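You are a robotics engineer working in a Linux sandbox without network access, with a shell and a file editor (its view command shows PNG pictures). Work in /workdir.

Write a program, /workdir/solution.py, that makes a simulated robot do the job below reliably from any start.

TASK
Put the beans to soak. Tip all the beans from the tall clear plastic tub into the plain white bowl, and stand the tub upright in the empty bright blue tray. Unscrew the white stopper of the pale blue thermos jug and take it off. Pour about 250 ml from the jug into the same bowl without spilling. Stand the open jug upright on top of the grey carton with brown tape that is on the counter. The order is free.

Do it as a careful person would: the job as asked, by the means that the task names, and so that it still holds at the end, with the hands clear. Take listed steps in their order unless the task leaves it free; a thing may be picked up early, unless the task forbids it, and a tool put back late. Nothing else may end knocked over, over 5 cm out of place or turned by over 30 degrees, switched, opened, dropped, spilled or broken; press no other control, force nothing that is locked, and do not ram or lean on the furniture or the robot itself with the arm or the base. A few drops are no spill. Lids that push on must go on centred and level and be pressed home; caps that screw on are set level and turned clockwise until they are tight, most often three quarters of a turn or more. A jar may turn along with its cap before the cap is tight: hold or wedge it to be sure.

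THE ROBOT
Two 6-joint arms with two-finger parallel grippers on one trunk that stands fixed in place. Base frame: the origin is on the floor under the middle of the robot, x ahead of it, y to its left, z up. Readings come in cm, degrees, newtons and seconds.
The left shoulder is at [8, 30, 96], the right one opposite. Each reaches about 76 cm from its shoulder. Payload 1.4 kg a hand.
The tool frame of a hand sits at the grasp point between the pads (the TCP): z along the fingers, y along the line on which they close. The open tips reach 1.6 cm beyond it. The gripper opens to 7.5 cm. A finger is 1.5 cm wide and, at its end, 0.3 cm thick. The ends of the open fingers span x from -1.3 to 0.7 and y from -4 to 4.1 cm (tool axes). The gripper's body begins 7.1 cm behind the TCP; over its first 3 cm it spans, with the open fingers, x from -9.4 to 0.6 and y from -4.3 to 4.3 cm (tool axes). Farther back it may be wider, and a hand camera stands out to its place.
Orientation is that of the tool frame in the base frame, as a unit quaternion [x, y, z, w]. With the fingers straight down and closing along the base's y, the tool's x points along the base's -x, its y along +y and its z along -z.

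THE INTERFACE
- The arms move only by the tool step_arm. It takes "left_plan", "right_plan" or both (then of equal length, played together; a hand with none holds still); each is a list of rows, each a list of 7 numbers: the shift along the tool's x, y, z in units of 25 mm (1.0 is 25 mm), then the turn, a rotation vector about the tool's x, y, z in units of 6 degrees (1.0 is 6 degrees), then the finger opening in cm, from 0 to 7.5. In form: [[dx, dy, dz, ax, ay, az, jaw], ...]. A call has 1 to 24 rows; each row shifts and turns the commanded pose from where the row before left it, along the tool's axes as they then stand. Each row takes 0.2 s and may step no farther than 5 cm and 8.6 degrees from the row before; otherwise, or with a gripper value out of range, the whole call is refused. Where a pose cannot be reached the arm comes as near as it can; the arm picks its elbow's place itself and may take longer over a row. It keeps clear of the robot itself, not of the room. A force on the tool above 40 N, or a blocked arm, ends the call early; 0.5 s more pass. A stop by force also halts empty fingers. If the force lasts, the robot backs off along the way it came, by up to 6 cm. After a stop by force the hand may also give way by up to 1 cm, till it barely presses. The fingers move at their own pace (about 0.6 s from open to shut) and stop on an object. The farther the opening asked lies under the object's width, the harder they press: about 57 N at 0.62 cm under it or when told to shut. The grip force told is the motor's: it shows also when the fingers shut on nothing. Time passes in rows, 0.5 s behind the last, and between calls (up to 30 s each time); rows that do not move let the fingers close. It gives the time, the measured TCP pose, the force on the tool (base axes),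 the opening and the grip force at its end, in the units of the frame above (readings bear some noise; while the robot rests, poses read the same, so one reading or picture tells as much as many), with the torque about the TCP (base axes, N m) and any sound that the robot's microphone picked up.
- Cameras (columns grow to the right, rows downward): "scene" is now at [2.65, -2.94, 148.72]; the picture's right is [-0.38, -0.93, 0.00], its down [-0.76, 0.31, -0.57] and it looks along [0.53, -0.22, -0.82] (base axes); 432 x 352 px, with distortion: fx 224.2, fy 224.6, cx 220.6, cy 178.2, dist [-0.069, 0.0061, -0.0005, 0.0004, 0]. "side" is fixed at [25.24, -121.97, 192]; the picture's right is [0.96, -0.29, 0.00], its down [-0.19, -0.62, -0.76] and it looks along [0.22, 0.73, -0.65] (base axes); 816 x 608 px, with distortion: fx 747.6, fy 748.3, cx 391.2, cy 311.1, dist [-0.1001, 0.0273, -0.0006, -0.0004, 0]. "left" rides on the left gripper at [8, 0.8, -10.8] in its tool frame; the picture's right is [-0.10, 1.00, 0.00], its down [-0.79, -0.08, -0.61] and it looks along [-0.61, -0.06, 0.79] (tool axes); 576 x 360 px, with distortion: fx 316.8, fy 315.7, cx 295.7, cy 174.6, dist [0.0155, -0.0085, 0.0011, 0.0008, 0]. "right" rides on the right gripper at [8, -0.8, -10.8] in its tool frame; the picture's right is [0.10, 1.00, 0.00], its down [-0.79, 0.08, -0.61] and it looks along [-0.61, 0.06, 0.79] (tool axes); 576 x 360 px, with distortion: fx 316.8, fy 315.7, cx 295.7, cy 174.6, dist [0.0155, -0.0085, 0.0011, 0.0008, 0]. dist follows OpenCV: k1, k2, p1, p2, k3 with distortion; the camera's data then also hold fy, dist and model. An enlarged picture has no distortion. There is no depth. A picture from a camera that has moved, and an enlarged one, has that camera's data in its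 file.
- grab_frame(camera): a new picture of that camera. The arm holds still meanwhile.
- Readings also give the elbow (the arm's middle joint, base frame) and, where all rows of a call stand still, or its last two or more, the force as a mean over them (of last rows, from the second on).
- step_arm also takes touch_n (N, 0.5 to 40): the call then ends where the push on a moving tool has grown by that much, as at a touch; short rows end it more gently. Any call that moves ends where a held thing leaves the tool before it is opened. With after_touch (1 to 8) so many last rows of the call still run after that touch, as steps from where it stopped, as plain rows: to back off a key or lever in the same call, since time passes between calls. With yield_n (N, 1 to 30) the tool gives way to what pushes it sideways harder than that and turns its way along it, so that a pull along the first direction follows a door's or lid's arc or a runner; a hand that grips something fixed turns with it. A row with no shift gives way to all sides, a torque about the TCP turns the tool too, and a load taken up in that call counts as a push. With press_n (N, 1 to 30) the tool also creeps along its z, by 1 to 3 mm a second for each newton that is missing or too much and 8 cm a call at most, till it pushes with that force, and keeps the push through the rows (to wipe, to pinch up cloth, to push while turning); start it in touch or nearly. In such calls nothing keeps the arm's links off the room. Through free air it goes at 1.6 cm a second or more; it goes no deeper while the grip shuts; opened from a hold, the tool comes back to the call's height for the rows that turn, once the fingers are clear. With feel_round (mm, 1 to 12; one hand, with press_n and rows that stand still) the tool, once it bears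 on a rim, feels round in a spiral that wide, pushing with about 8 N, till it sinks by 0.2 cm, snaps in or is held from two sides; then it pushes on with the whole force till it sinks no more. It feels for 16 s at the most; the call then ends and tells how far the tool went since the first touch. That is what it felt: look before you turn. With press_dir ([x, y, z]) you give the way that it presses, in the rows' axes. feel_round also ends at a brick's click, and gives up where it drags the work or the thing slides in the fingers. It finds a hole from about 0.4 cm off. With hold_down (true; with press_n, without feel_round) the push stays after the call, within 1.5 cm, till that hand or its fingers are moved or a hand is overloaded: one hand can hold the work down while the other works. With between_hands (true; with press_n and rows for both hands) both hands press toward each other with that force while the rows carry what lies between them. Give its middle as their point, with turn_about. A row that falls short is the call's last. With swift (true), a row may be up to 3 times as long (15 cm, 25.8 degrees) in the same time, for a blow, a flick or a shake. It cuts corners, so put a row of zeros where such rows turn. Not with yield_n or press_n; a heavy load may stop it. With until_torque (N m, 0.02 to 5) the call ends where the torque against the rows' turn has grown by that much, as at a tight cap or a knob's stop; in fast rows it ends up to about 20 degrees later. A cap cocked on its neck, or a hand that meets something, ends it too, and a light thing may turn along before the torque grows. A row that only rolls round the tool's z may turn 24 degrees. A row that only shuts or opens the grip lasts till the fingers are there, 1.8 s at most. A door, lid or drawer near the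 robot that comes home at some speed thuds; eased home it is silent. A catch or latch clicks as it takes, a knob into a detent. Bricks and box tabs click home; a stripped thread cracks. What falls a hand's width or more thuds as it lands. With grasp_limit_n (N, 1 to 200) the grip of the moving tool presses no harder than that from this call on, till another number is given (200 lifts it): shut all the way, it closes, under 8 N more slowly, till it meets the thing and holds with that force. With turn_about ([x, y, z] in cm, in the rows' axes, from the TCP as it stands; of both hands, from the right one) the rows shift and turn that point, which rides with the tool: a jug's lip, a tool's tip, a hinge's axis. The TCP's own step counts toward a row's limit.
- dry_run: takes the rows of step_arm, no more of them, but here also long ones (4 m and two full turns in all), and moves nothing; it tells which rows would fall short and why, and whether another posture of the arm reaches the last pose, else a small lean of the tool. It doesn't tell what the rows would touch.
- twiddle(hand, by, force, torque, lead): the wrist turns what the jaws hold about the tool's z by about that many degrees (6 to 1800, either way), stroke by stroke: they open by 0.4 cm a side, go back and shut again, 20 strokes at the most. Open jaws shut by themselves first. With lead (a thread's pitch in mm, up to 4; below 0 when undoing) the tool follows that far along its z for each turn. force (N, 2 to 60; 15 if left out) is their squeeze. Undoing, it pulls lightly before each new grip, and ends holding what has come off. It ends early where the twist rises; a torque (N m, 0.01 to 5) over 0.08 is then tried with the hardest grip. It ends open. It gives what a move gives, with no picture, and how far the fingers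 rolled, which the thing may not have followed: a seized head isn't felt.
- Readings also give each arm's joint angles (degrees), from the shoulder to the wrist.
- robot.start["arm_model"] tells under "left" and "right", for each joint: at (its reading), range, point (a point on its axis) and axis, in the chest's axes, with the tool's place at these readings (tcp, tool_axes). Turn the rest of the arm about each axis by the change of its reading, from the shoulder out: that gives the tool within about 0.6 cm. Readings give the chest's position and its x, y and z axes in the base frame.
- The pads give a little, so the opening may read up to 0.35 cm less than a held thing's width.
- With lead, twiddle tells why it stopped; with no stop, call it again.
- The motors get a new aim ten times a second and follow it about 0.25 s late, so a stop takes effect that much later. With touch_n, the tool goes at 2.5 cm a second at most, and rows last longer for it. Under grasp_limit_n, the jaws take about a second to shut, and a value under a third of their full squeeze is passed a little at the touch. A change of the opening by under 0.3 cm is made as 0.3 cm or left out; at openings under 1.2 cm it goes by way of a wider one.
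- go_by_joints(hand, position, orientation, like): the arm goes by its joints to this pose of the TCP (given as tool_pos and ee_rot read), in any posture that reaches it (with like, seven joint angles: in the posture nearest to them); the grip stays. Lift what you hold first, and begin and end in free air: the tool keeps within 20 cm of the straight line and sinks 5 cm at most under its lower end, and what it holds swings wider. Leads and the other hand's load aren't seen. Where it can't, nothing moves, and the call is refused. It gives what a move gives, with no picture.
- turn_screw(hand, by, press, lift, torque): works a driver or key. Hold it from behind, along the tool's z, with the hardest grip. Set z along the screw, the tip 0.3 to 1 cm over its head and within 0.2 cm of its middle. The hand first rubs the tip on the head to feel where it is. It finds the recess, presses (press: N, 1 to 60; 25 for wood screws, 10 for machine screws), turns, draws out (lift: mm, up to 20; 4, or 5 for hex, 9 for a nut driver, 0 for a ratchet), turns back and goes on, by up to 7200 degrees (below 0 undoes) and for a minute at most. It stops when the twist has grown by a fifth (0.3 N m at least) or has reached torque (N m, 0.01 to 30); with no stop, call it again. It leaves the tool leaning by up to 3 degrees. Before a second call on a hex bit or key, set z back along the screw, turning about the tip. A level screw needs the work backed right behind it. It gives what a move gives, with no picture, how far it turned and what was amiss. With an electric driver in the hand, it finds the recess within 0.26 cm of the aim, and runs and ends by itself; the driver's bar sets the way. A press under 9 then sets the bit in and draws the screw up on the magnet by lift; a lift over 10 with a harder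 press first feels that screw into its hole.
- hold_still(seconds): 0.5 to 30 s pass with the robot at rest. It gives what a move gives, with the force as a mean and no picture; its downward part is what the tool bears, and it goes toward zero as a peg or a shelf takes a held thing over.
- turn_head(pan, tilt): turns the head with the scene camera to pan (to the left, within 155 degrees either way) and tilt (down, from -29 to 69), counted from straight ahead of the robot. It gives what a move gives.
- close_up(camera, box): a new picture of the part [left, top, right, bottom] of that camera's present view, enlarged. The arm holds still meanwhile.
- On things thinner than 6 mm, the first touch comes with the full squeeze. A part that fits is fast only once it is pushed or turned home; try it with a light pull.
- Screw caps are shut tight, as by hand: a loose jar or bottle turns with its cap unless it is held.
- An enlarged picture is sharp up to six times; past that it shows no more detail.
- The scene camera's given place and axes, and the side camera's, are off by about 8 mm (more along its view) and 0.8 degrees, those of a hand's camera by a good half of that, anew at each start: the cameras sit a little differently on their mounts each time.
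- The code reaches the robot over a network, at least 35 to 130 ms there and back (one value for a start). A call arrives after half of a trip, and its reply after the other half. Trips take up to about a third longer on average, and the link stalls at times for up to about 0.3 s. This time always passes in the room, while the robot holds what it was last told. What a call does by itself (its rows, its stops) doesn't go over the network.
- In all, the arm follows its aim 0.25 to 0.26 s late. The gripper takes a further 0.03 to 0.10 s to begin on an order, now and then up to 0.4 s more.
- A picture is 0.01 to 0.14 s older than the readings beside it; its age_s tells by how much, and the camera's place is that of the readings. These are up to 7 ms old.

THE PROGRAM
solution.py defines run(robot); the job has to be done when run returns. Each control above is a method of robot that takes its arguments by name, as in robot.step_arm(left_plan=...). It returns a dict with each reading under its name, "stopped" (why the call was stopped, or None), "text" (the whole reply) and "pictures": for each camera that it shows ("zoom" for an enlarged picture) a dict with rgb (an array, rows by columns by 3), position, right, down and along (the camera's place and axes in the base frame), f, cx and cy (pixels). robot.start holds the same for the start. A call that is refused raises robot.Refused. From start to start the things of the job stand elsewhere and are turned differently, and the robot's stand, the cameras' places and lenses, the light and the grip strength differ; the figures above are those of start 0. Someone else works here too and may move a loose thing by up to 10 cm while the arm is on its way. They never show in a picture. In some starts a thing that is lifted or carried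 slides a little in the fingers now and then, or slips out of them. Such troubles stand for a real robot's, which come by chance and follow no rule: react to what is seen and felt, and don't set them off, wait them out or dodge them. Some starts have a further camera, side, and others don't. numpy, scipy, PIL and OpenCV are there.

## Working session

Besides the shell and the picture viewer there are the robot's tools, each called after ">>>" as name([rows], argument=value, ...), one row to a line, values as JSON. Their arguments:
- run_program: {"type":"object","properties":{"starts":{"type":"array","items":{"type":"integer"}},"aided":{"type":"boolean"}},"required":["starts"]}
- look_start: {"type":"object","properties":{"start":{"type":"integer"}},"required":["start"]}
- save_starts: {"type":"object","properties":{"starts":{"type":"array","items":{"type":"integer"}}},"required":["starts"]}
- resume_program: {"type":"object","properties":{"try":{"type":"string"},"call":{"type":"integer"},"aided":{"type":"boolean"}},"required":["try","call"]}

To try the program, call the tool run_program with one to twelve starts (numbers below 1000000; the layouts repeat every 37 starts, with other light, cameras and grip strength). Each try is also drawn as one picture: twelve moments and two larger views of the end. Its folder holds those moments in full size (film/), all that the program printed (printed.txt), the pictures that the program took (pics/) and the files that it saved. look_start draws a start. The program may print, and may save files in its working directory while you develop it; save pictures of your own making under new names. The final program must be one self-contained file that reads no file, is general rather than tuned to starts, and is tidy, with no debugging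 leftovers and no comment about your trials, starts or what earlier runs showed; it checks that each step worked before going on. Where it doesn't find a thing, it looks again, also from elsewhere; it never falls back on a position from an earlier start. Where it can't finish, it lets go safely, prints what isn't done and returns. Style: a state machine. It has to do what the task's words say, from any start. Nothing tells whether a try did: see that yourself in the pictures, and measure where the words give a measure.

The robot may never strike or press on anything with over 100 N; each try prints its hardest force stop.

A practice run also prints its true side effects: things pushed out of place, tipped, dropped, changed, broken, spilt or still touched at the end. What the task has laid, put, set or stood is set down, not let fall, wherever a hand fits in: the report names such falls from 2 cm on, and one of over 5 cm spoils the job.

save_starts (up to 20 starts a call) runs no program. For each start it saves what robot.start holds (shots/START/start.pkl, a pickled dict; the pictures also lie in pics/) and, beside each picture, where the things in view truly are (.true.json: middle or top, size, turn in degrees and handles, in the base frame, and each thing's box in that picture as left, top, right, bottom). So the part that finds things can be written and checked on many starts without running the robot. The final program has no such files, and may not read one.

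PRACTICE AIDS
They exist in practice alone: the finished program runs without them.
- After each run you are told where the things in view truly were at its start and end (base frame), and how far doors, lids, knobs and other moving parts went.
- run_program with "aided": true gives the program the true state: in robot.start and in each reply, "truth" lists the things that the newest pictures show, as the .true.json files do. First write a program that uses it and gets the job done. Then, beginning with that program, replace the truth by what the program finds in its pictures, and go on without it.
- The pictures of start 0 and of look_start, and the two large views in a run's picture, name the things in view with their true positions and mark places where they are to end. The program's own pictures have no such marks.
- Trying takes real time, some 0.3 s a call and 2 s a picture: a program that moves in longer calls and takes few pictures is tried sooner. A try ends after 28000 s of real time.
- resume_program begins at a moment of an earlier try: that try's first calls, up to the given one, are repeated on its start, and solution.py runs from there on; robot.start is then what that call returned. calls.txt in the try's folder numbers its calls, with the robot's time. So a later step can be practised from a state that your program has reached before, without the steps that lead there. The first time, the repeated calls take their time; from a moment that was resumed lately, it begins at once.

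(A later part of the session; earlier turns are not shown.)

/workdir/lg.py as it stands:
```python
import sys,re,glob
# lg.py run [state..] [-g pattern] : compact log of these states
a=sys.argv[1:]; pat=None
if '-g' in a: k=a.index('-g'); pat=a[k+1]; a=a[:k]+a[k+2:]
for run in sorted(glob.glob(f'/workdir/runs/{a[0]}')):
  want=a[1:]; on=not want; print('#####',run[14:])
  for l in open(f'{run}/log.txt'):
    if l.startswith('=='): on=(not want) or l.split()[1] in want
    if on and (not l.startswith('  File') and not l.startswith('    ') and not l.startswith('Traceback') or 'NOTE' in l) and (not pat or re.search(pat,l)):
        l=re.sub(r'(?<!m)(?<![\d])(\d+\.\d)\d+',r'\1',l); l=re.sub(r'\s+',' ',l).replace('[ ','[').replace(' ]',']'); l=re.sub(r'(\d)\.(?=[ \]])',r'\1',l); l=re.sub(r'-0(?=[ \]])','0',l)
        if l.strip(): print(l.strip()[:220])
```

>>> run_program(starts=[7,44,118,155,192,38], aided=true)

```text
start 7: the program ran to its end; ended at 164 s after 111 calls; force stops 0; side effects: none; picture: runs/038_start7/film.png
truly, at the start (base frame, cm): bean tub middle [44.5, -52.6, 90.5], turned -109.0 degrees; noodle bowl middle [49.5, -20.1, 89.2], turned 57.0 degrees; blue tray top [87.2, -15.1, 85.3], turned 80.0 degrees; thermos jug middle [37.4, 10.2, 97.1], turned 169.0 degrees; spare straw carton middle [79.5, 11.7, 89.5], turned -2.0 degrees; stock drawer middle [50.6, 12.7, 70.4], slid to 0.0 (shut 0.0, open 33.0); thermos stopper middle [40.3, 9.7, 109.3], turned 169.0 degrees; tool drawer middle [50.6, -43.8, 70.4], slid to 0.0 (shut 0.0, open 33.0); kettle switch middle [61.6, -50.2, 88.8], turned to 0.0 degrees (shut 0.0, open 14.0); sponge middle [62.0, 63.0, 86.6]; kettle middle [71.5, -51.3, 96.4], turned -110.0 degrees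; kettle base middle [72.6, -48.3, 86.1], turned -110.0 degrees
truly, at the end (base frame, cm): bean tub middle [79.8, -18.8, 90.8], turned -17.0 degrees; noodle bowl middle [49.5, -20.1, 89.2], turned 57.0 degrees; blue tray top [87.4, -15.3, 85.3], turned 81.0 degrees; thermos jug middle [37.4, 10.2, 97.1], turned 169.0 degrees; spare straw carton middle [79.5, 11.7, 89.5], turned -2.0 degrees; large preserved egg middle [48.8, 80.4, 92.5], turned -95.0 degrees; wiping cloth middle [38.1, 91.6, 86.5], its own corners [[35.0, 88.1, 85.3], [29.4, 96.3, 86.4], [40.9, 103.8, 86.6], [39.4, 84.0, 87.4]], 48% lying open
truly, parts that move: stock drawer slides from 0 (shut) to 330 (open) mm: 0 at the start, 0 to 0 on the way, 0 at the end; tool drawer slides from 0 (shut) to 330 (open) mm: 0 at the start, 0 to 0 on the way, 0 at the end; kettle switch turns from 0 (shut) to 14 (open) degrees: 0 at the start, 0 to 0 on the way, 0 at the end; kettle lid turns from 0 (shut) to 82 (open) degrees: -0 at the start, -0 to -0 on the way, -0 at the end

start 44: the program ran to its end; ended at 158 s after 111 calls; force stops 0; side effects: none; picture: runs/038_start44/film.png
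truly, at the start (base frame, cm): bean tub middle [45.2, -52.6, 90.5], turned -110.0 degrees; noodle bowl middle [49.5, -20.1, 89.2], turned 57.0 degrees; blue tray top [87.2, -15.1, 85.3], turned 80.0 degrees; thermos jug middle [37.4, 10.2, 97.1], turned 169.0 degrees; spare straw carton middle [79.5, 11.7, 89.5], turned -2.0 degrees; stock drawer middle [50.6, 12.7, 70.4], slid to 0.0 (shut 0.0, open 33.0); thermos stopper middle [40.3, 9.7, 109.3], turned 169.0 degrees; tool drawer middle [50.6, -43.8, 70.4], slid to 0.0 (shut 0.0, open 33.0); kettle switch middle [61.6, -50.2, 88.8], turned to 0.0 degrees (shut 0.0, open 14.0); sponge middle [62.0, 63.0, 86.6]; kettle middle [71.5, -51.3, 96.4], turned -110.0 degrees; kettle base middle [72.6, -48.3, 86.1], turned -110.0 degrees
truly, at the end (base frame, cm): bean tub middle [80.4, -19.5, 90.8], turned -15.0 degrees; noodle bowl middle [49.5, -20.1, 89.2], turned 57.0 degrees; blue tray top [87.2, -15.4, 85.3], turned 81.0 degrees; thermos jug middle [37.4, 10.2, 97.1], turned 169.0 degrees; spare straw carton middle [79.5, 11.7, 89.5], turned -2.0 degrees; large preserved egg middle [48.8, 80.4, 92.5], turned -95.0 degrees; wiping cloth middle [38.1, 91.6, 86.5], its own corners [[35.0, 88.1, 85.3], [29.4, 96.3, 86.4], [40.9, 103.8, 86.6], [39.4, 84.0, 87.4]], 48% lying open
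truly, parts that move: stock drawer slides from 0 (shut) to 330 (open) mm: 0 at the start, 0 to 0 on the way, 0 at the end; tool drawer slides from 0 (shut) to 330 (open) mm: 0 at the start, 0 to 0 on the way, 0 at the end; kettle switch turns from 0 (shut) to 14 (open) degrees: 0 at the start, 0 to 0 on the way, 0 at the end; kettle lid turns from 0 (shut) to 82 (open) degrees: -0 at the start, -0 to -0 on the way, -0 at the end

start 118: the program ran to its end; ended at 158 s after 108 calls; force stops 0; side effects: none; picture: runs/038_start118/film.png
truly, at the start (base frame, cm): bean tub middle [44.3, -53.4, 90.5], turned -98.0 degrees; noodle bowl middle [49.5, -20.1, 89.2], turned 57.0 degrees; blue tray top [87.2, -15.1, 85.3], turned 80.0 degrees; thermos jug middle [37.4, 10.2, 97.1], turned 169.0 degrees; spare straw carton middle [79.5, 11.7, 89.5], turned -2.0 degrees; stock drawer middle [50.6, 12.7, 70.4], slid to 0.0 (shut 0.0, open 33.0); thermos stopper middle [40.3, 9.7, 109.3], turned 169.0 degrees; tool drawer middle [50.6, -43.8, 70.4], slid to 0.0 (shut 0.0, open 33.0); kettle switch middle [61.6, -50.2, 88.8], turned to 0.0 degrees (shut 0.0, open 14.0); sponge middle [62.0, 63.0, 86.6]; kettle middle [71.5, -51.3, 96.4], turned -110.0 degrees; kettle base middle [72.6, -48.3, 86.1], turned -110.0 degrees
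truly, at the end (base frame, cm): bean tub middle [79.5, -13.4, 90.8], turned 0.0 degrees; noodle bowl middle [49.5, -20.1, 89.2], turned 57.0 degrees; blue tray top [87.2, -15.1, 85.3], turned 80.0 degrees; thermos jug middle [37.4, 10.2, 97.1], turned 169.0 degrees; spare straw carton middle [79.5, 11.7, 89.5], turned -2.0 degrees
truly, parts that move: stock drawer slides from 0 (shut) to 330 (open) mm: 0 at the start, 0 to 0 on the way, 0 at the end; tool drawer slides from 0 (shut) to 330 (open) mm: 0 at the start, 0 to 0 on the way, 0 at the end; kettle switch turns from 0 (shut) to 14 (open) degrees: 0 at the start, 0 to 0 on the way, 0 at the end; kettle lid turns from 0 (shut) to 82 (open) degrees: -0 at the start, -0 to -0 on the way, -0 at the end

start 155: the program ran to its end; ended at 165 s after 111 calls; force stops 0; side effects: none; picture: runs/038_start155/film.png
truly, at the start (base frame, cm): bean tub middle [44.4, -52.6, 90.5], turned -110.0 degrees; noodle bowl middle [49.5, -20.1, 89.2], turned 57.0 degrees; blue tray top [87.2, -15.1, 85.3], turned 80.0 degrees; thermos jug middle [37.4, 10.2, 97.1], turned 169.0 degrees; spare straw carton middle [79.5, 11.7, 89.5], turned -2.0 degrees; stock drawer middle [50.6, 12.7, 70.4], slid to 0.0 (shut 0.0, open 33.0); thermos stopper middle [40.3, 9.7, 109.3], turned 169.0 degrees; tool drawer middle [50.6, -43.8, 70.4], slid to 0.0 (shut 0.0, open 33.0); kettle switch middle [61.6, -50.2, 88.8], turned to 0.0 degrees (shut 0.0, open 14.0); sponge middle [62.0, 63.0, 86.6]; kettle middle [71.5, -51.3, 96.4], turned -110.0 degrees; kettle base middle [72.6, -48.3, 86.1], turned -110.0 degrees
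truly, at the end (base frame, cm): bean tub middle [80.0, -16.0, 90.8], turned -35.0 degrees; noodle bowl middle [49.5, -20.1, 89.2], turned 57.0 degrees; blue tray top [87.1, -15.1, 85.3], turned 80.0 degrees; thermos jug middle [37.4, 10.2, 97.1], turned 169.0 degrees; spare straw carton middle [79.5, 11.7, 89.5], turned -2.0 degrees; large preserved egg middle [48.8, 80.4, 92.5], turned -95.0 degrees; wiping cloth middle [38.1, 91.6, 86.5], its own corners [[35.0, 88.1, 85.3], [29.4, 96.3, 86.4], [40.9, 103.8, 86.6], [39.4, 84.0, 87.4]], 48% lying open
truly, parts that move: stock drawer slides from 0 (shut) to 330 (open) mm: 0 at the start, 0 to 0 on the way, 0 at the end; tool drawer slides from 0 (shut) to 330 (open) mm: 0 at the start, 0 to 0 on the way, 0 at the end; kettle switch turns from 0 (shut) to 14 (open) degrees: 0 at the start, 0 to 0 on the way, 0 at the end; kettle lid turns from 0 (shut) to 82 (open) degrees: -0 at the start, -0 to -0 on the way, -0 at the end

start 192: the program ran to its end; ended at 158 s after 117 calls; force stops 0; side effects: none; picture: runs/038_start192/film.png
truly, at the start (base frame, cm): bean tub middle [44.7, -52.2, 90.5], turned -107.0 degrees; noodle bowl middle [49.5, -20.1, 89.2], turned 57.0 degrees; blue tray top [87.2, -15.1, 85.3], turned 80.0 degrees; thermos jug middle [37.4, 10.2, 97.1], turned 169.0 degrees; spare straw carton middle [79.5, 11.7, 89.5], turned -2.0 degrees; stock drawer middle [50.6, 12.7, 70.4], slid to 0.0 (shut 0.0, open 33.0); thermos stopper middle [40.3, 9.7, 109.3], turned 169.0 degrees; tool drawer middle [50.6, -43.8, 70.4], slid to 0.0 (shut 0.0, open 33.0); kettle switch middle [61.6, -50.2, 88.8], turned to 0.0 degrees (shut 0.0, open 14.0); sponge middle [62.0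, 63.0, 86.6]; kettle middle [71.5, -51.3, 96.4], turned -110.0 degrees; kettle base middle [72.6, -48.3, 86.1], turned -110.0 degrees
truly, at the end (base frame, cm): bean tub middle [79.1, -17.3, 90.8], turned -33.0 degrees; noodle bowl middle [49.5, -20.1, 89.2], turned 57.0 degrees; blue tray top [87.2, -15.1, 85.3], turned 80.0 degrees; thermos jug middle [37.4, 10.2, 97.1], turned 169.0 degrees; spare straw carton middle [79.5, 11.7, 89.5], turned -2.0 degrees; large preserved egg middle [48.8, 80.4, 92.5], turned -95.0 degrees
truly, parts that move: stock drawer slides from 0 (shut) to 330 (open) mm: 0 at the start, 0 to 0 on the way, 0 at the end; tool drawer slides from 0 (shut) to 330 (open) mm: 0 at the start, 0 to 0 on the way, 0 at the end; kettle switch turns from 0 (shut) to 14 (open) degrees: 0 at the start, 0 to 0 on the way, 0 at the end; kettle lid turns from 0 (shut) to 82 (open) degrees: -0 at the start, -0 to -0 on the way, -0 at the end

start 38: the program ran to its end; ended at 148 s after 98 calls; force stops 0; side effects: none; picture: runs/038_start38/film.png
truly, at the start (base frame, cm): bean tub middle [50.7, -47.7, 90.5], turned -157.0 degrees; noodle bowl middle [50.1, -25.0, 89.2], turned -78.0 degrees; blue tray top [87.9, -25.4, 85.3], turned -83.0 degrees; thermos jug middle [43.3, 8.4, 97.1], turned 52.0 degrees; spare straw carton middle [73.7, 8.6, 89.5], turned -97.0 degrees; tool drawer middle [50.6, -53.8, 70.4], slid to 0.0 (shut 0.0, open 33.0); thermos stopper middle [41.5, 6.0, 109.3], turned 52.0 degrees; bag drawer middle [50.7, 54.0, 70.5], slid to 0.0 (shut 0.0, open 33.0); sponge middle [62.0, 53.0, 86.6]; kettle switch middle [61.6, -60.2, 88.8], turned to 0.0 degrees (shut 0.0, open 14.0); stock drawer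 middle [50.6, 2.7, 70.4], slid to 0.0 (shut 0.0, open 33.0); large preserved egg middle [48.8, 70.4, 92.5], turned -95.0 degrees; small preserved egg middle [53.7, 71.7, 87.2], turned 90.0 degrees; kettle middle [71.5, -61.3, 96.4], turned -110.0 degrees; kettle base middle [72.6, -58.3, 86.1], turned -110.0 degrees
truly, at the end (base frame, cm): bean tub middle [79.6, -31.7, 90.8], turned -98.0 degrees; noodle bowl middle [50.1, -25.0, 89.2], turned -78.0 degrees; blue tray top [87.9, -25.4, 85.3], turned -83.0 degrees; thermos jug middle [43.3, 8.4, 97.1], turned 52.0 degrees; spare straw carton middle [73.7, 8.6, 89.5], turned -97.0 degrees; wiping cloth middle [38.1, 81.6, 86.5], its own corners [[35.0, 78.1, 85.3], [29.4, 86.3, 86.4], [40.9, 93.8, 86.6], [39.4, 74.0, 87.4]], 48% lying open; large preserved egg middle [48.8, 70.4, 92.5], turned -95.0 degrees; large preserved egg middle [49.3, 75.8, 92.5], turned 85.0 degrees; large preserved egg middle [49.7, 81.2, 92.5], turned -96.0 degrees
truly, parts that move: tool drawer slides from 0 (shut) to 330 (open) mm: 0 at the start, 0 to 0 on the way, 0 at the end; bag drawer slides from 0 (shut) to 330 (open) mm: 0 at the start, 0 to 0 on the way, 0 at the end; kettle switch turns from 0 (shut) to 14 (open) degrees: 0 at the start, 0 to 0 on the way, 0 at the end; stock drawer slides from 0 (shut) to 330 (open) mm: 0 at the start, 0 to 0 on the way, 0 at the end; large egg box lid turns from 0 (shut) to 170 (open) degrees: -0 at the start, -0 to -0 on the way, -0 at the end; kettle lid turns from 0 (shut) to 82 (open) degrees: -0 at the start, -0 to -0 on the way, -0 at the end
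```

```bash
cd /workdir && python lg.py '038*' place_tub -g 'PEEK|SETBACK|MOVED' | sed 's/tray \[[^]]*\] y[-0-9]* t[0-9.None]*//; s/bias.*\] tub/tub/; s/W 0.*//' | cut -c1-130
```

```text
##### 038_start118
PEEK land [78.9 -13 93.1] bend 21 op 7.0 pitch 14 tub [79.0, -13.4, 91.2] y-16 t8 
PEEK set_jaw [78.9 -13 93.1] bend 21 op 7.4 pitch 14 tub [79.5, -13.4, 90.8] y0 t0 
PEEK set_jaw [75.7 -13.7 93.6] bend 45 op 6.4 pitch 14 tub [79.5, -13.4, 90.8] y0 t0 
PEEK set_jaw [75.6 -13.7 93.4] bend 46 op 7.4 pitch 15 tub [79.5, -13.4, 90.8] y0 t0 
##### 038_start155
PEEK land [80.3 -16.1 93.4] bend 15 op 7.0 pitch 12 tub [79.4, -16.1, 91.1] y-40 t6 
PEEK set_jaw [80.3 -16.1 93.8] bend 15 op 7.5 pitch 12 tub [79.8, -16.1, 90.8] y-34 t0 
PEEK set_jaw [77.5 -16.6 95.8] bend 43 op 7.3 pitch 9 tub [78.7, -16.3, 90.8] y-35 t1 
PEEK set_jaw [79 -16.3 95.9] bend 32 op 7.5 pitch 9 tub [80.1, -16.0, 90.8] y-35 t0 
PEEK set_jaw [76.7 -16.7 93.2] bend 44 op 6.3 pitch 13 tub [80.0, -16.0, 90.8] y-35 t0 
PEEK set_jaw [76.7 -16.7 93.2] bend 44 op 7.4 pitch 13 tub [80.0, -16.0, 90.8] y-35 t0 
##### 038_start192
PEEK land [80.2 -17.5 93.3] bend 14 op 7.2 pitch 15 tub [79.0, -17.2, 91.1] y-29 t6 
PEEK set_jaw [80.1 -17.5 93.4] bend 14 op 7.5 pitch 15 tub [79.6, -17.0, 90.8] y-33 t0 
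PEEK set_jaw [77.3 -17.9 95.7] bend 42 op 7.3 pitch 12 tub [78.3, -17.3, 90.8] y-33 t0 
PEEK set_jaw [78.9 -17.7 95.8] bend 31 op 7.5 pitch 12 tub [79.8, -17.0, 90.8] y-33 t0 
PEEK set_jaw [76.7 -18 93] bend 43 op 6.5 pitch 16 tub [79.1, -17.3, 90.8] y-33 t0 
PEEK set_jaw [76.7 -18 93.1] bend 43 op 7.4 pitch 16 tub [79.1, -17.3, 90.8] y-33 t0 
##### 038_start38
PEEK land [78.9 -31.3 93] bend 24 op 7.2 pitch 15 tub [79.4, -31.7, 91.2] y-109 t9 
PEEK set_jaw [78.9 -31.3 93] bend 24 op 7.5 pitch 15 tub [79.8, -31.9, 90.8] y-95 t0 
PEEK set_jaw [75.6 -31.9 92.8] bend 46 op 6.4 pitch 16 tub [79.6, -31.7, 90.8] y-98 t0 
PEEK set_jaw [75.6 -32 92.9] bend 46 op 7.5 pitch 16 tub [79.6, -31.7, 90.8] y-98 t0 
##### 038_start44
PEEK land [79.5 -19.7 93.5] bend 18 op 7.2 pitch 15 tub [78.8, -19.3, 91.1] y-19 t6 
PEEK set_jaw [79.5 -19.7 94] bend 17 op 7.5 pitch 15 tub [79.2, -19.2, 90.8] y-15 t0 
PEEK set_jaw [76.9 -20.8 96] bend 42 op 6.9 pitch 13 tub [79.0, -19.3, 90.8] y-16 t0 
PEEK set_jaw [78.3 -20.4 95.9] bend 32 op 7.5 pitch 13 tub [80.4, -19.2, 90.8] y-16 t0 
PEEK set_jaw [76.3 -20.9 93.6] bend 43 op 6.3 pitch 16 tub [80.3, -19.2, 90.8] y-16 t0 
PEEK set_jaw [76.3 -20.9 93.6] bend 43 op 7.4 pitch 16 tub [80.4, -19.5, 90.8] y-15 t0 
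##### 038_start7
PEEK land [79.1 -18.9 93.3] bend 15 op 7.2 pitch 16 tub [78.6, -18.9, 91.1] y-19 t6 
PEEK set_jaw [79.1 -18.9 93.2] bend 16 op 7.5 pitch 16 tub [79.1, -18.8, 90.8] y-13 t0 
PEEK set_jaw [76.7 -20.1 96.4] bend 41 op 7.2 pitch 12 tub [78.5, -19.1, 90.8] y-13 t0 
PEEK set_jaw [78 -19.7 96.5] bend 31 op 7.5 pitch 12 tub [79.9, -19.0, 90.8] y-13 t0 
PEEK set_jaw [76 -20.1 93.5] bend 47 op 6.4 pitch 13 tub [79.7, -18.6, 90.8] y-18 t0 
PEEK set_jaw [75.9 -20.1 93.5] bend 48 op 7.5 pitch 13 tub [79.8, -18.8, 90.8] y-17 t0 
```

```bash
cd /workdir && ls && wc -l src/* && cat build.sh && ls old | tail -5 && ls -dt runs/* 2>/dev/null | head
```

```text
__pycache__
build.sh
dd.py
dev.py
ed.py
fake.py
layouts.py
lg.py
mkexp.py
mont.py
moved.py
old
pics
runs
shots
solution.py
src
start0
summ.py
t_cues.py
t_fing.py
t_gauge.py
t_knob.py
t_neck.py
t_plan.py
t_shape.py
t_sight.py
t_sight2.py
t_track.py
t_tub.py
t_tub2.py
t_unfold.py
t_water.py
t_wide.py
t_yaw.py
vis.py
    39 src/10_head.py
   138 src/20_geometry.py
    94 src/30_room.py
   142 src/40_linkage.py
   268 src/50_plans.py
   181 src/60_arm.py
   131 src/70_view.py
   176 src/72_models.py
   250 src/74_eyes.py
   511 src/80_job.py
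     9 src/95_truth.py
   116 src/96_aided.py
    16 src/97_exp.py
    94 src/kin.py
  2165 total
#!/bin/bash
cd /workdir; cat $(for n in "$@"; do ls src/${n}_*.py; done) > solution.py; python -m py_compile solution.py && wc -l solution.py
v19
v20
v30
v31
v32
runs/038_start7
runs/038_start192
runs/038_start155
runs/038_start118
runs/038_start44
runs/038_start38
runs/037_start44
runs/037_start7
runs/037_start72
runs/037_start68
```

```bash
cd /workdir && mkdir -p old/v33 && cp src/* old/v33/ 2>/dev/null; cat src/10_head.py src/20_geometry.py src/30_room.py
```

```text
"""Put the beans to soak.

One hand turns the thermos jug by its stopper, if need be, and then holds it by its handle while the
other unscrews the stopper and sets it down. The jug is tilted until the head camera sees 250 ml in
the bowl, and is stood on the carton. Then the beans are tipped in and the tub is stood in the tray.

Lengths are in cm, angles in degrees, forces in newtons. Poses are 4 x 4 matrices in the base frame;
most functions take stacks of them, so that many ways to move are weighed at once.
"""
import math
from collections import Counter
from dataclasses import dataclass, replace

import cv2
import numpy as np
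from scipy.spatial.transform import Rotation

COUNTER = 85.0
COUNTER_EDGE = 28.0

# Round things as (radius, height) profiles over their foot.
JUG_PROFILE = [(6.5, 0.0), (6.5, 17.0), (3.2, 21.7), (3.2, 24.2)]
JUG_LIP = (4.0, 0.0, 24.2)
HANDLE_REACH, HANDLE_RADIUS, HANDLE_LOW, HANDLE_HIGH = 11.65, 0.85, 6.5, 16.2
KNOB_RADIUS, KNOB_TOP = 1.8, 26.6
STOPPER_RADIUS, STOPPER_HEIGHT = 2.45, 4.6
TUB_PROFILE = [(3.1, 0.0), (3.8, 11.0)]
BOWL_RADIUS, BOWL_HEIGHT = 9.5, 8.5
BOWL_INSIDE = [(3.1, 1.0), (4.3, 2.25), (6.25, 4.6), (7.6, 6.35), (9.15, 8.5)]
CARTON_SIZE, TAPE_WIDTH = (26.0, 16.0, 9.0), 4.8
TRAY_SIZE, TRAY_FLOOR = (24.3, 31.4, 7.5), (17.9, 25.0, 0.3)

WANTED_ML = 250.0


class Setback(Exception):
    """A step did not work out; the state machine decides what to try next."""


# ---------------------------------------------------------------- geometry

X, Y, Z = np.eye(3)


def vector(x, y, z):
    return np.stack(np.broadcast_arrays(x, y, z), -1).astype(float)


def heading(deg):
    return vector(np.cos(np.radians(deg)), np.sin(np.radians(deg)), 0.0)


def bearing(v):
    return np.degrees(np.arctan2(v[..., 1], v[..., 0]))


def wrap(deg):
    return (deg + 180.0) % 360.0 - 180.0


def length(v):
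    return np.linalg.norm(v, axis=-1)


def dot(a, b):
    return np.sum(a * b, axis=-1)


def scaled(factor, v):
    return np.asarray(factor, float)[..., None] * v


def grid(*axes):
    """Every combination of the values, as one flat array for each axis."""
    return [a.ravel() for a in np.meshgrid(*axes, indexing="ij")]


def shift(v):
    v = np.asarray(v, float)
    pose = np.tile(np.eye(4), v.shape[:-1] + (1, 1))
    pose[..., :3, 3] = v
    return pose


def twist(v):
    v = np.asarray(v, float)
    pose = np.tile(np.eye(4), v.shape[:-1] + (1, 1))
    turns = Rotation.from_rotvec(v.reshape(-1, 3), degrees=True).as_matrix()
    pose[..., :3, :3] = turns.reshape(v.shape[:-1] + (3, 3))
    return pose


def spin(axis, deg):
    return twist(scaled(deg, axis))


def about(point, turn):
    """The turn made about the point."""
    return shift(point) @ turn @ shift(np.negative(point))


def aim(point, yaw, pitch):
    """A tool pose with the fingers along yaw, pitch degrees downward, and the camera underneath."""
    return shift(point) @ spin(Z, yaw) @ spin(Y, 90.0 + np.asarray(pitch))


def origin(pose):
    return pose[..., :3, 3]


def rotvec(pose):
    turns = Rotation.from_matrix(pose[..., :3, :3].reshape(-1, 3, 3))
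    return turns.as_rotvec(degrees=True).reshape(pose.shape[:-2] + (3,))


def inverse(pose):
    return np.linalg.inv(pose)


def carried(pose, points):
    """The points (n x 3) of a body that stands at each of the poses."""
    return points @ np.swapaxes(pose[..., :3, :3], -1, -2) + origin(pose)[..., None, :]


def placed(pose, point):
    return pose[..., :3, :3] @ point + origin(pose)


def yaw_of(tool):
    return bearing(tool[..., :3, 1]) - 90.0


def tilt_of(pose):
    return np.degrees(np.arccos(np.clip(pose[..., 2, 2], -1.0, 1.0)))


def backed(tool, back, up=0.0):
    """The tool pose drawn back level, and raised."""
    return shift(scaled(up, Z) - scaled(back, heading(yaw_of(tool)))) @ tool


def blend(a, b, t):
    """Poses on the straight way from a to b, at the fractions t."""
    a, b = a[..., None, :, :], b[..., None, :, :]
    poses = a @ twist(scaled(t, rotvec(inverse(a) @ b)))
    poses[..., :3, 3] = origin(a) + scaled(t, origin(b) - origin(a))
    return poses


def fractions(n):
    return np.arange(1, n + 1) / n


def steps_between(a, b, cm, deg):
    return max(1, math.ceil(max(length(origin(b) - origin(a)) / cm, length(rotvec(inverse(a) @ b)) / deg)))


def ring(radius, height, n=12):
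    return radius * heading(np.arange(n) * 360.0 / n) + height * Z


def disc(radius, height):
    return np.vstack([ring(r, height, round(40 * r)) for r in np.arange(0.2, radius, 0.15)])


def radius_at(profile, height):
    radii, heights = np.transpose(profile)
    return np.interp(height, heights, radii)


def skin(profile, spacing=3.0):
    """Points all over a round thing."""
    top = profile[-1][1]
    heights = np.linspace(0.0, top, math.ceil(top / spacing) + 1)
    return np.vstack([ring(radius_at(profile, h), h, 8) for h in heights])


# ---------------------------------------------------------------- the things and the room they take

@dataclass
class Thing:
    """Where a thing's foot stands. The jug's yaw is the way its spout points, opposite the handle."""
    at: np.ndarray
    yaw: float = 0.0

    @property
    def pose(self):
        return shift(self.at) @ spin(Z, self.yaw)


def solid(middle, low, high, radius=0.0, half=(0.0, 0.0), yaw=0.0):
    """An upright box with rounded edges; with a radius alone, a cylinder."""
    return [middle[0], middle[1], low, high, radius, half[0], half[1], math.radians(yaw)]


def within(thing, size, point, inset=0.0):
    """Whether the point lies over a box of that size."""
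    return bool((abs(placed(inverse(thing.pose), point)[:2]) < np.divide(size[:2], 2) - inset).all())


def solids_of(name, thing):
    at, foot, ahead = thing.at, thing.at[2], heading(thing.yaw)
    if name == "jug":
        return [solid(at, foot, foot + 19.0, 6.5), solid(at, foot, foot + 24.2, 4.5),
                solid(at, foot, foot + KNOB_TOP, STOPPER_RADIUS),
                solid(at - 9.0 * ahead, foot + 5.6, foot + 17.1, HANDLE_RADIUS, (2.65, 0.0), thing.yaw)]
    if name == "carton":
        return [solid(at, foot, foot + CARTON_SIZE[2], half=np.divide(CARTON_SIZE[:2], 2), yaw=thing.yaw)]
    if name == "tray":
        walls = []
        for side in range(4):
            outer, inner, span = TRAY_SIZE[side % 2] / 2, TRAY_FLOOR[side % 2] / 2, TRAY_SIZE[1 - side % 2] / 2
            yaw = thing.yaw + 90.0 * side
            walls.append(solid(at + (0.75 * outer + 0.25 * inner) * heading(yaw), foot, foot + TRAY_SIZE[2],
                               half=((outer - inner) / 4, span), yaw=yaw))
        return walls
    radius, height = {"bowl": (BOWL_RADIUS, BOWL_HEIGHT), "tub": TUB_PROFILE[-1],
                      "stopper": (STOPPER_RADIUS, STOPPER_HEIGHT)}[name]
    return [solid(at, foot, foot + height, radius)]


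def gap(points, solids):
    """How far each point is from the nearest of the solids; below zero inside one."""
    x, y, z = np.moveaxis(np.asarray(points, np.float32), -1, 0)
    nearest = np.full(x.shape, 99.0, np.float32)
    for mx, my, low, high, radius, hx, hy, yaw in np.asarray(solids, np.float32).reshape(-1, 8):
        u = abs((x - mx) * np.cos(yaw) + (y - my) * np.sin(yaw)) - hx
        v = abs((y - my) * np.cos(yaw) - (x - mx) * np.sin(yaw)) - hy
        side = np.sqrt(np.maximum(u, 0) ** 2 + np.maximum(v, 0) ** 2) + np.minimum(np.maximum(u, v), 0) - radius
        over = np.maximum(low - z, z - high)
        away = np.sqrt(np.maximum(side, 0) ** 2 + np.maximum(over, 0) ** 2) + np.minimum(np.maximum(side, over), 0)
        nearest = np.minimum(nearest, away)
    return nearest


FURNITURE = [solid((70.0, 0.0), 0.0, COUNTER, half=(45.0, 150.0))]
TRUNK = [solid((3.0, 0.0), 0.0, 86.5, half=(12.5, 42.5)), solid((-5.0, 0.0), 0.0, 160.0, 3.0)]
ARM_BASES = [solid((6.0, y), 0.0, 100.0, 6.0) for y in (-30.0, 30.0)]

JUG_POINTS = np.vstack([skin(JUG_PROFILE), [JUG_LIP],
                        vector(*grid([-HANDLE_REACH - HANDLE_RADIUS, -9.0], [0.0], [5.6, 11.0, 17.1]))])
TUB_POINTS = skin(TUB_PROFILE)
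STOPPER_POINTS = skin([(STOPPER_RADIUS, 0.0), (STOPPER_RADIUS, STOPPER_HEIGHT)])


def hand_points(jaw):
    """Points on the fingers, the gripper's body and the camera, in the tool frame."""
    half = jaw / 2
    outline = [(0.7, half + 0.3, 1.6), (-0.7, half + 0.3, 1.6), (0.7, half + 0.9, -1.5), (-3.3, half + 0.9, -1.5),
               (0.7, half + 1.5, -4.3), (-5.8, half + 1.5, -4.3), (0.7, 4.3, -7.1), (-4.4, 4.3, -7.1),
               (-9.4, 4.3, -7.1), (0.7, 4.3, -10.1), (-4.4, 4.3, -10.1), (-9.4, 4.3, -10.1), (0.7, 1.4, -7.1),
               (-8.0, half + 2.8, -4.4), (9.7, 2.9, -9.5), (11.1, 2.9, -11.3), (7.8, 2.9, -13.9), (5.0, 2.0, -12.5)]
    return np.vstack([outline, np.multiply(outline, (1.0, -1.0, 1.0))])


@dataclass
class Load:
    """What a hand holds: the thing's pose in the tool frame, its points, its weight and where that acts."""
    name: str
    pose: np.ndarray
    points: np.ndarray
    weight: float = 0.0
    centre: tuple = (0.0, 0.0, 0.0)

    def tool_at(self, pose):
        return pose @ inverse(self.pose)


NO_LOAD = Load("", np.eye(4), np.zeros((0, 3)))
```

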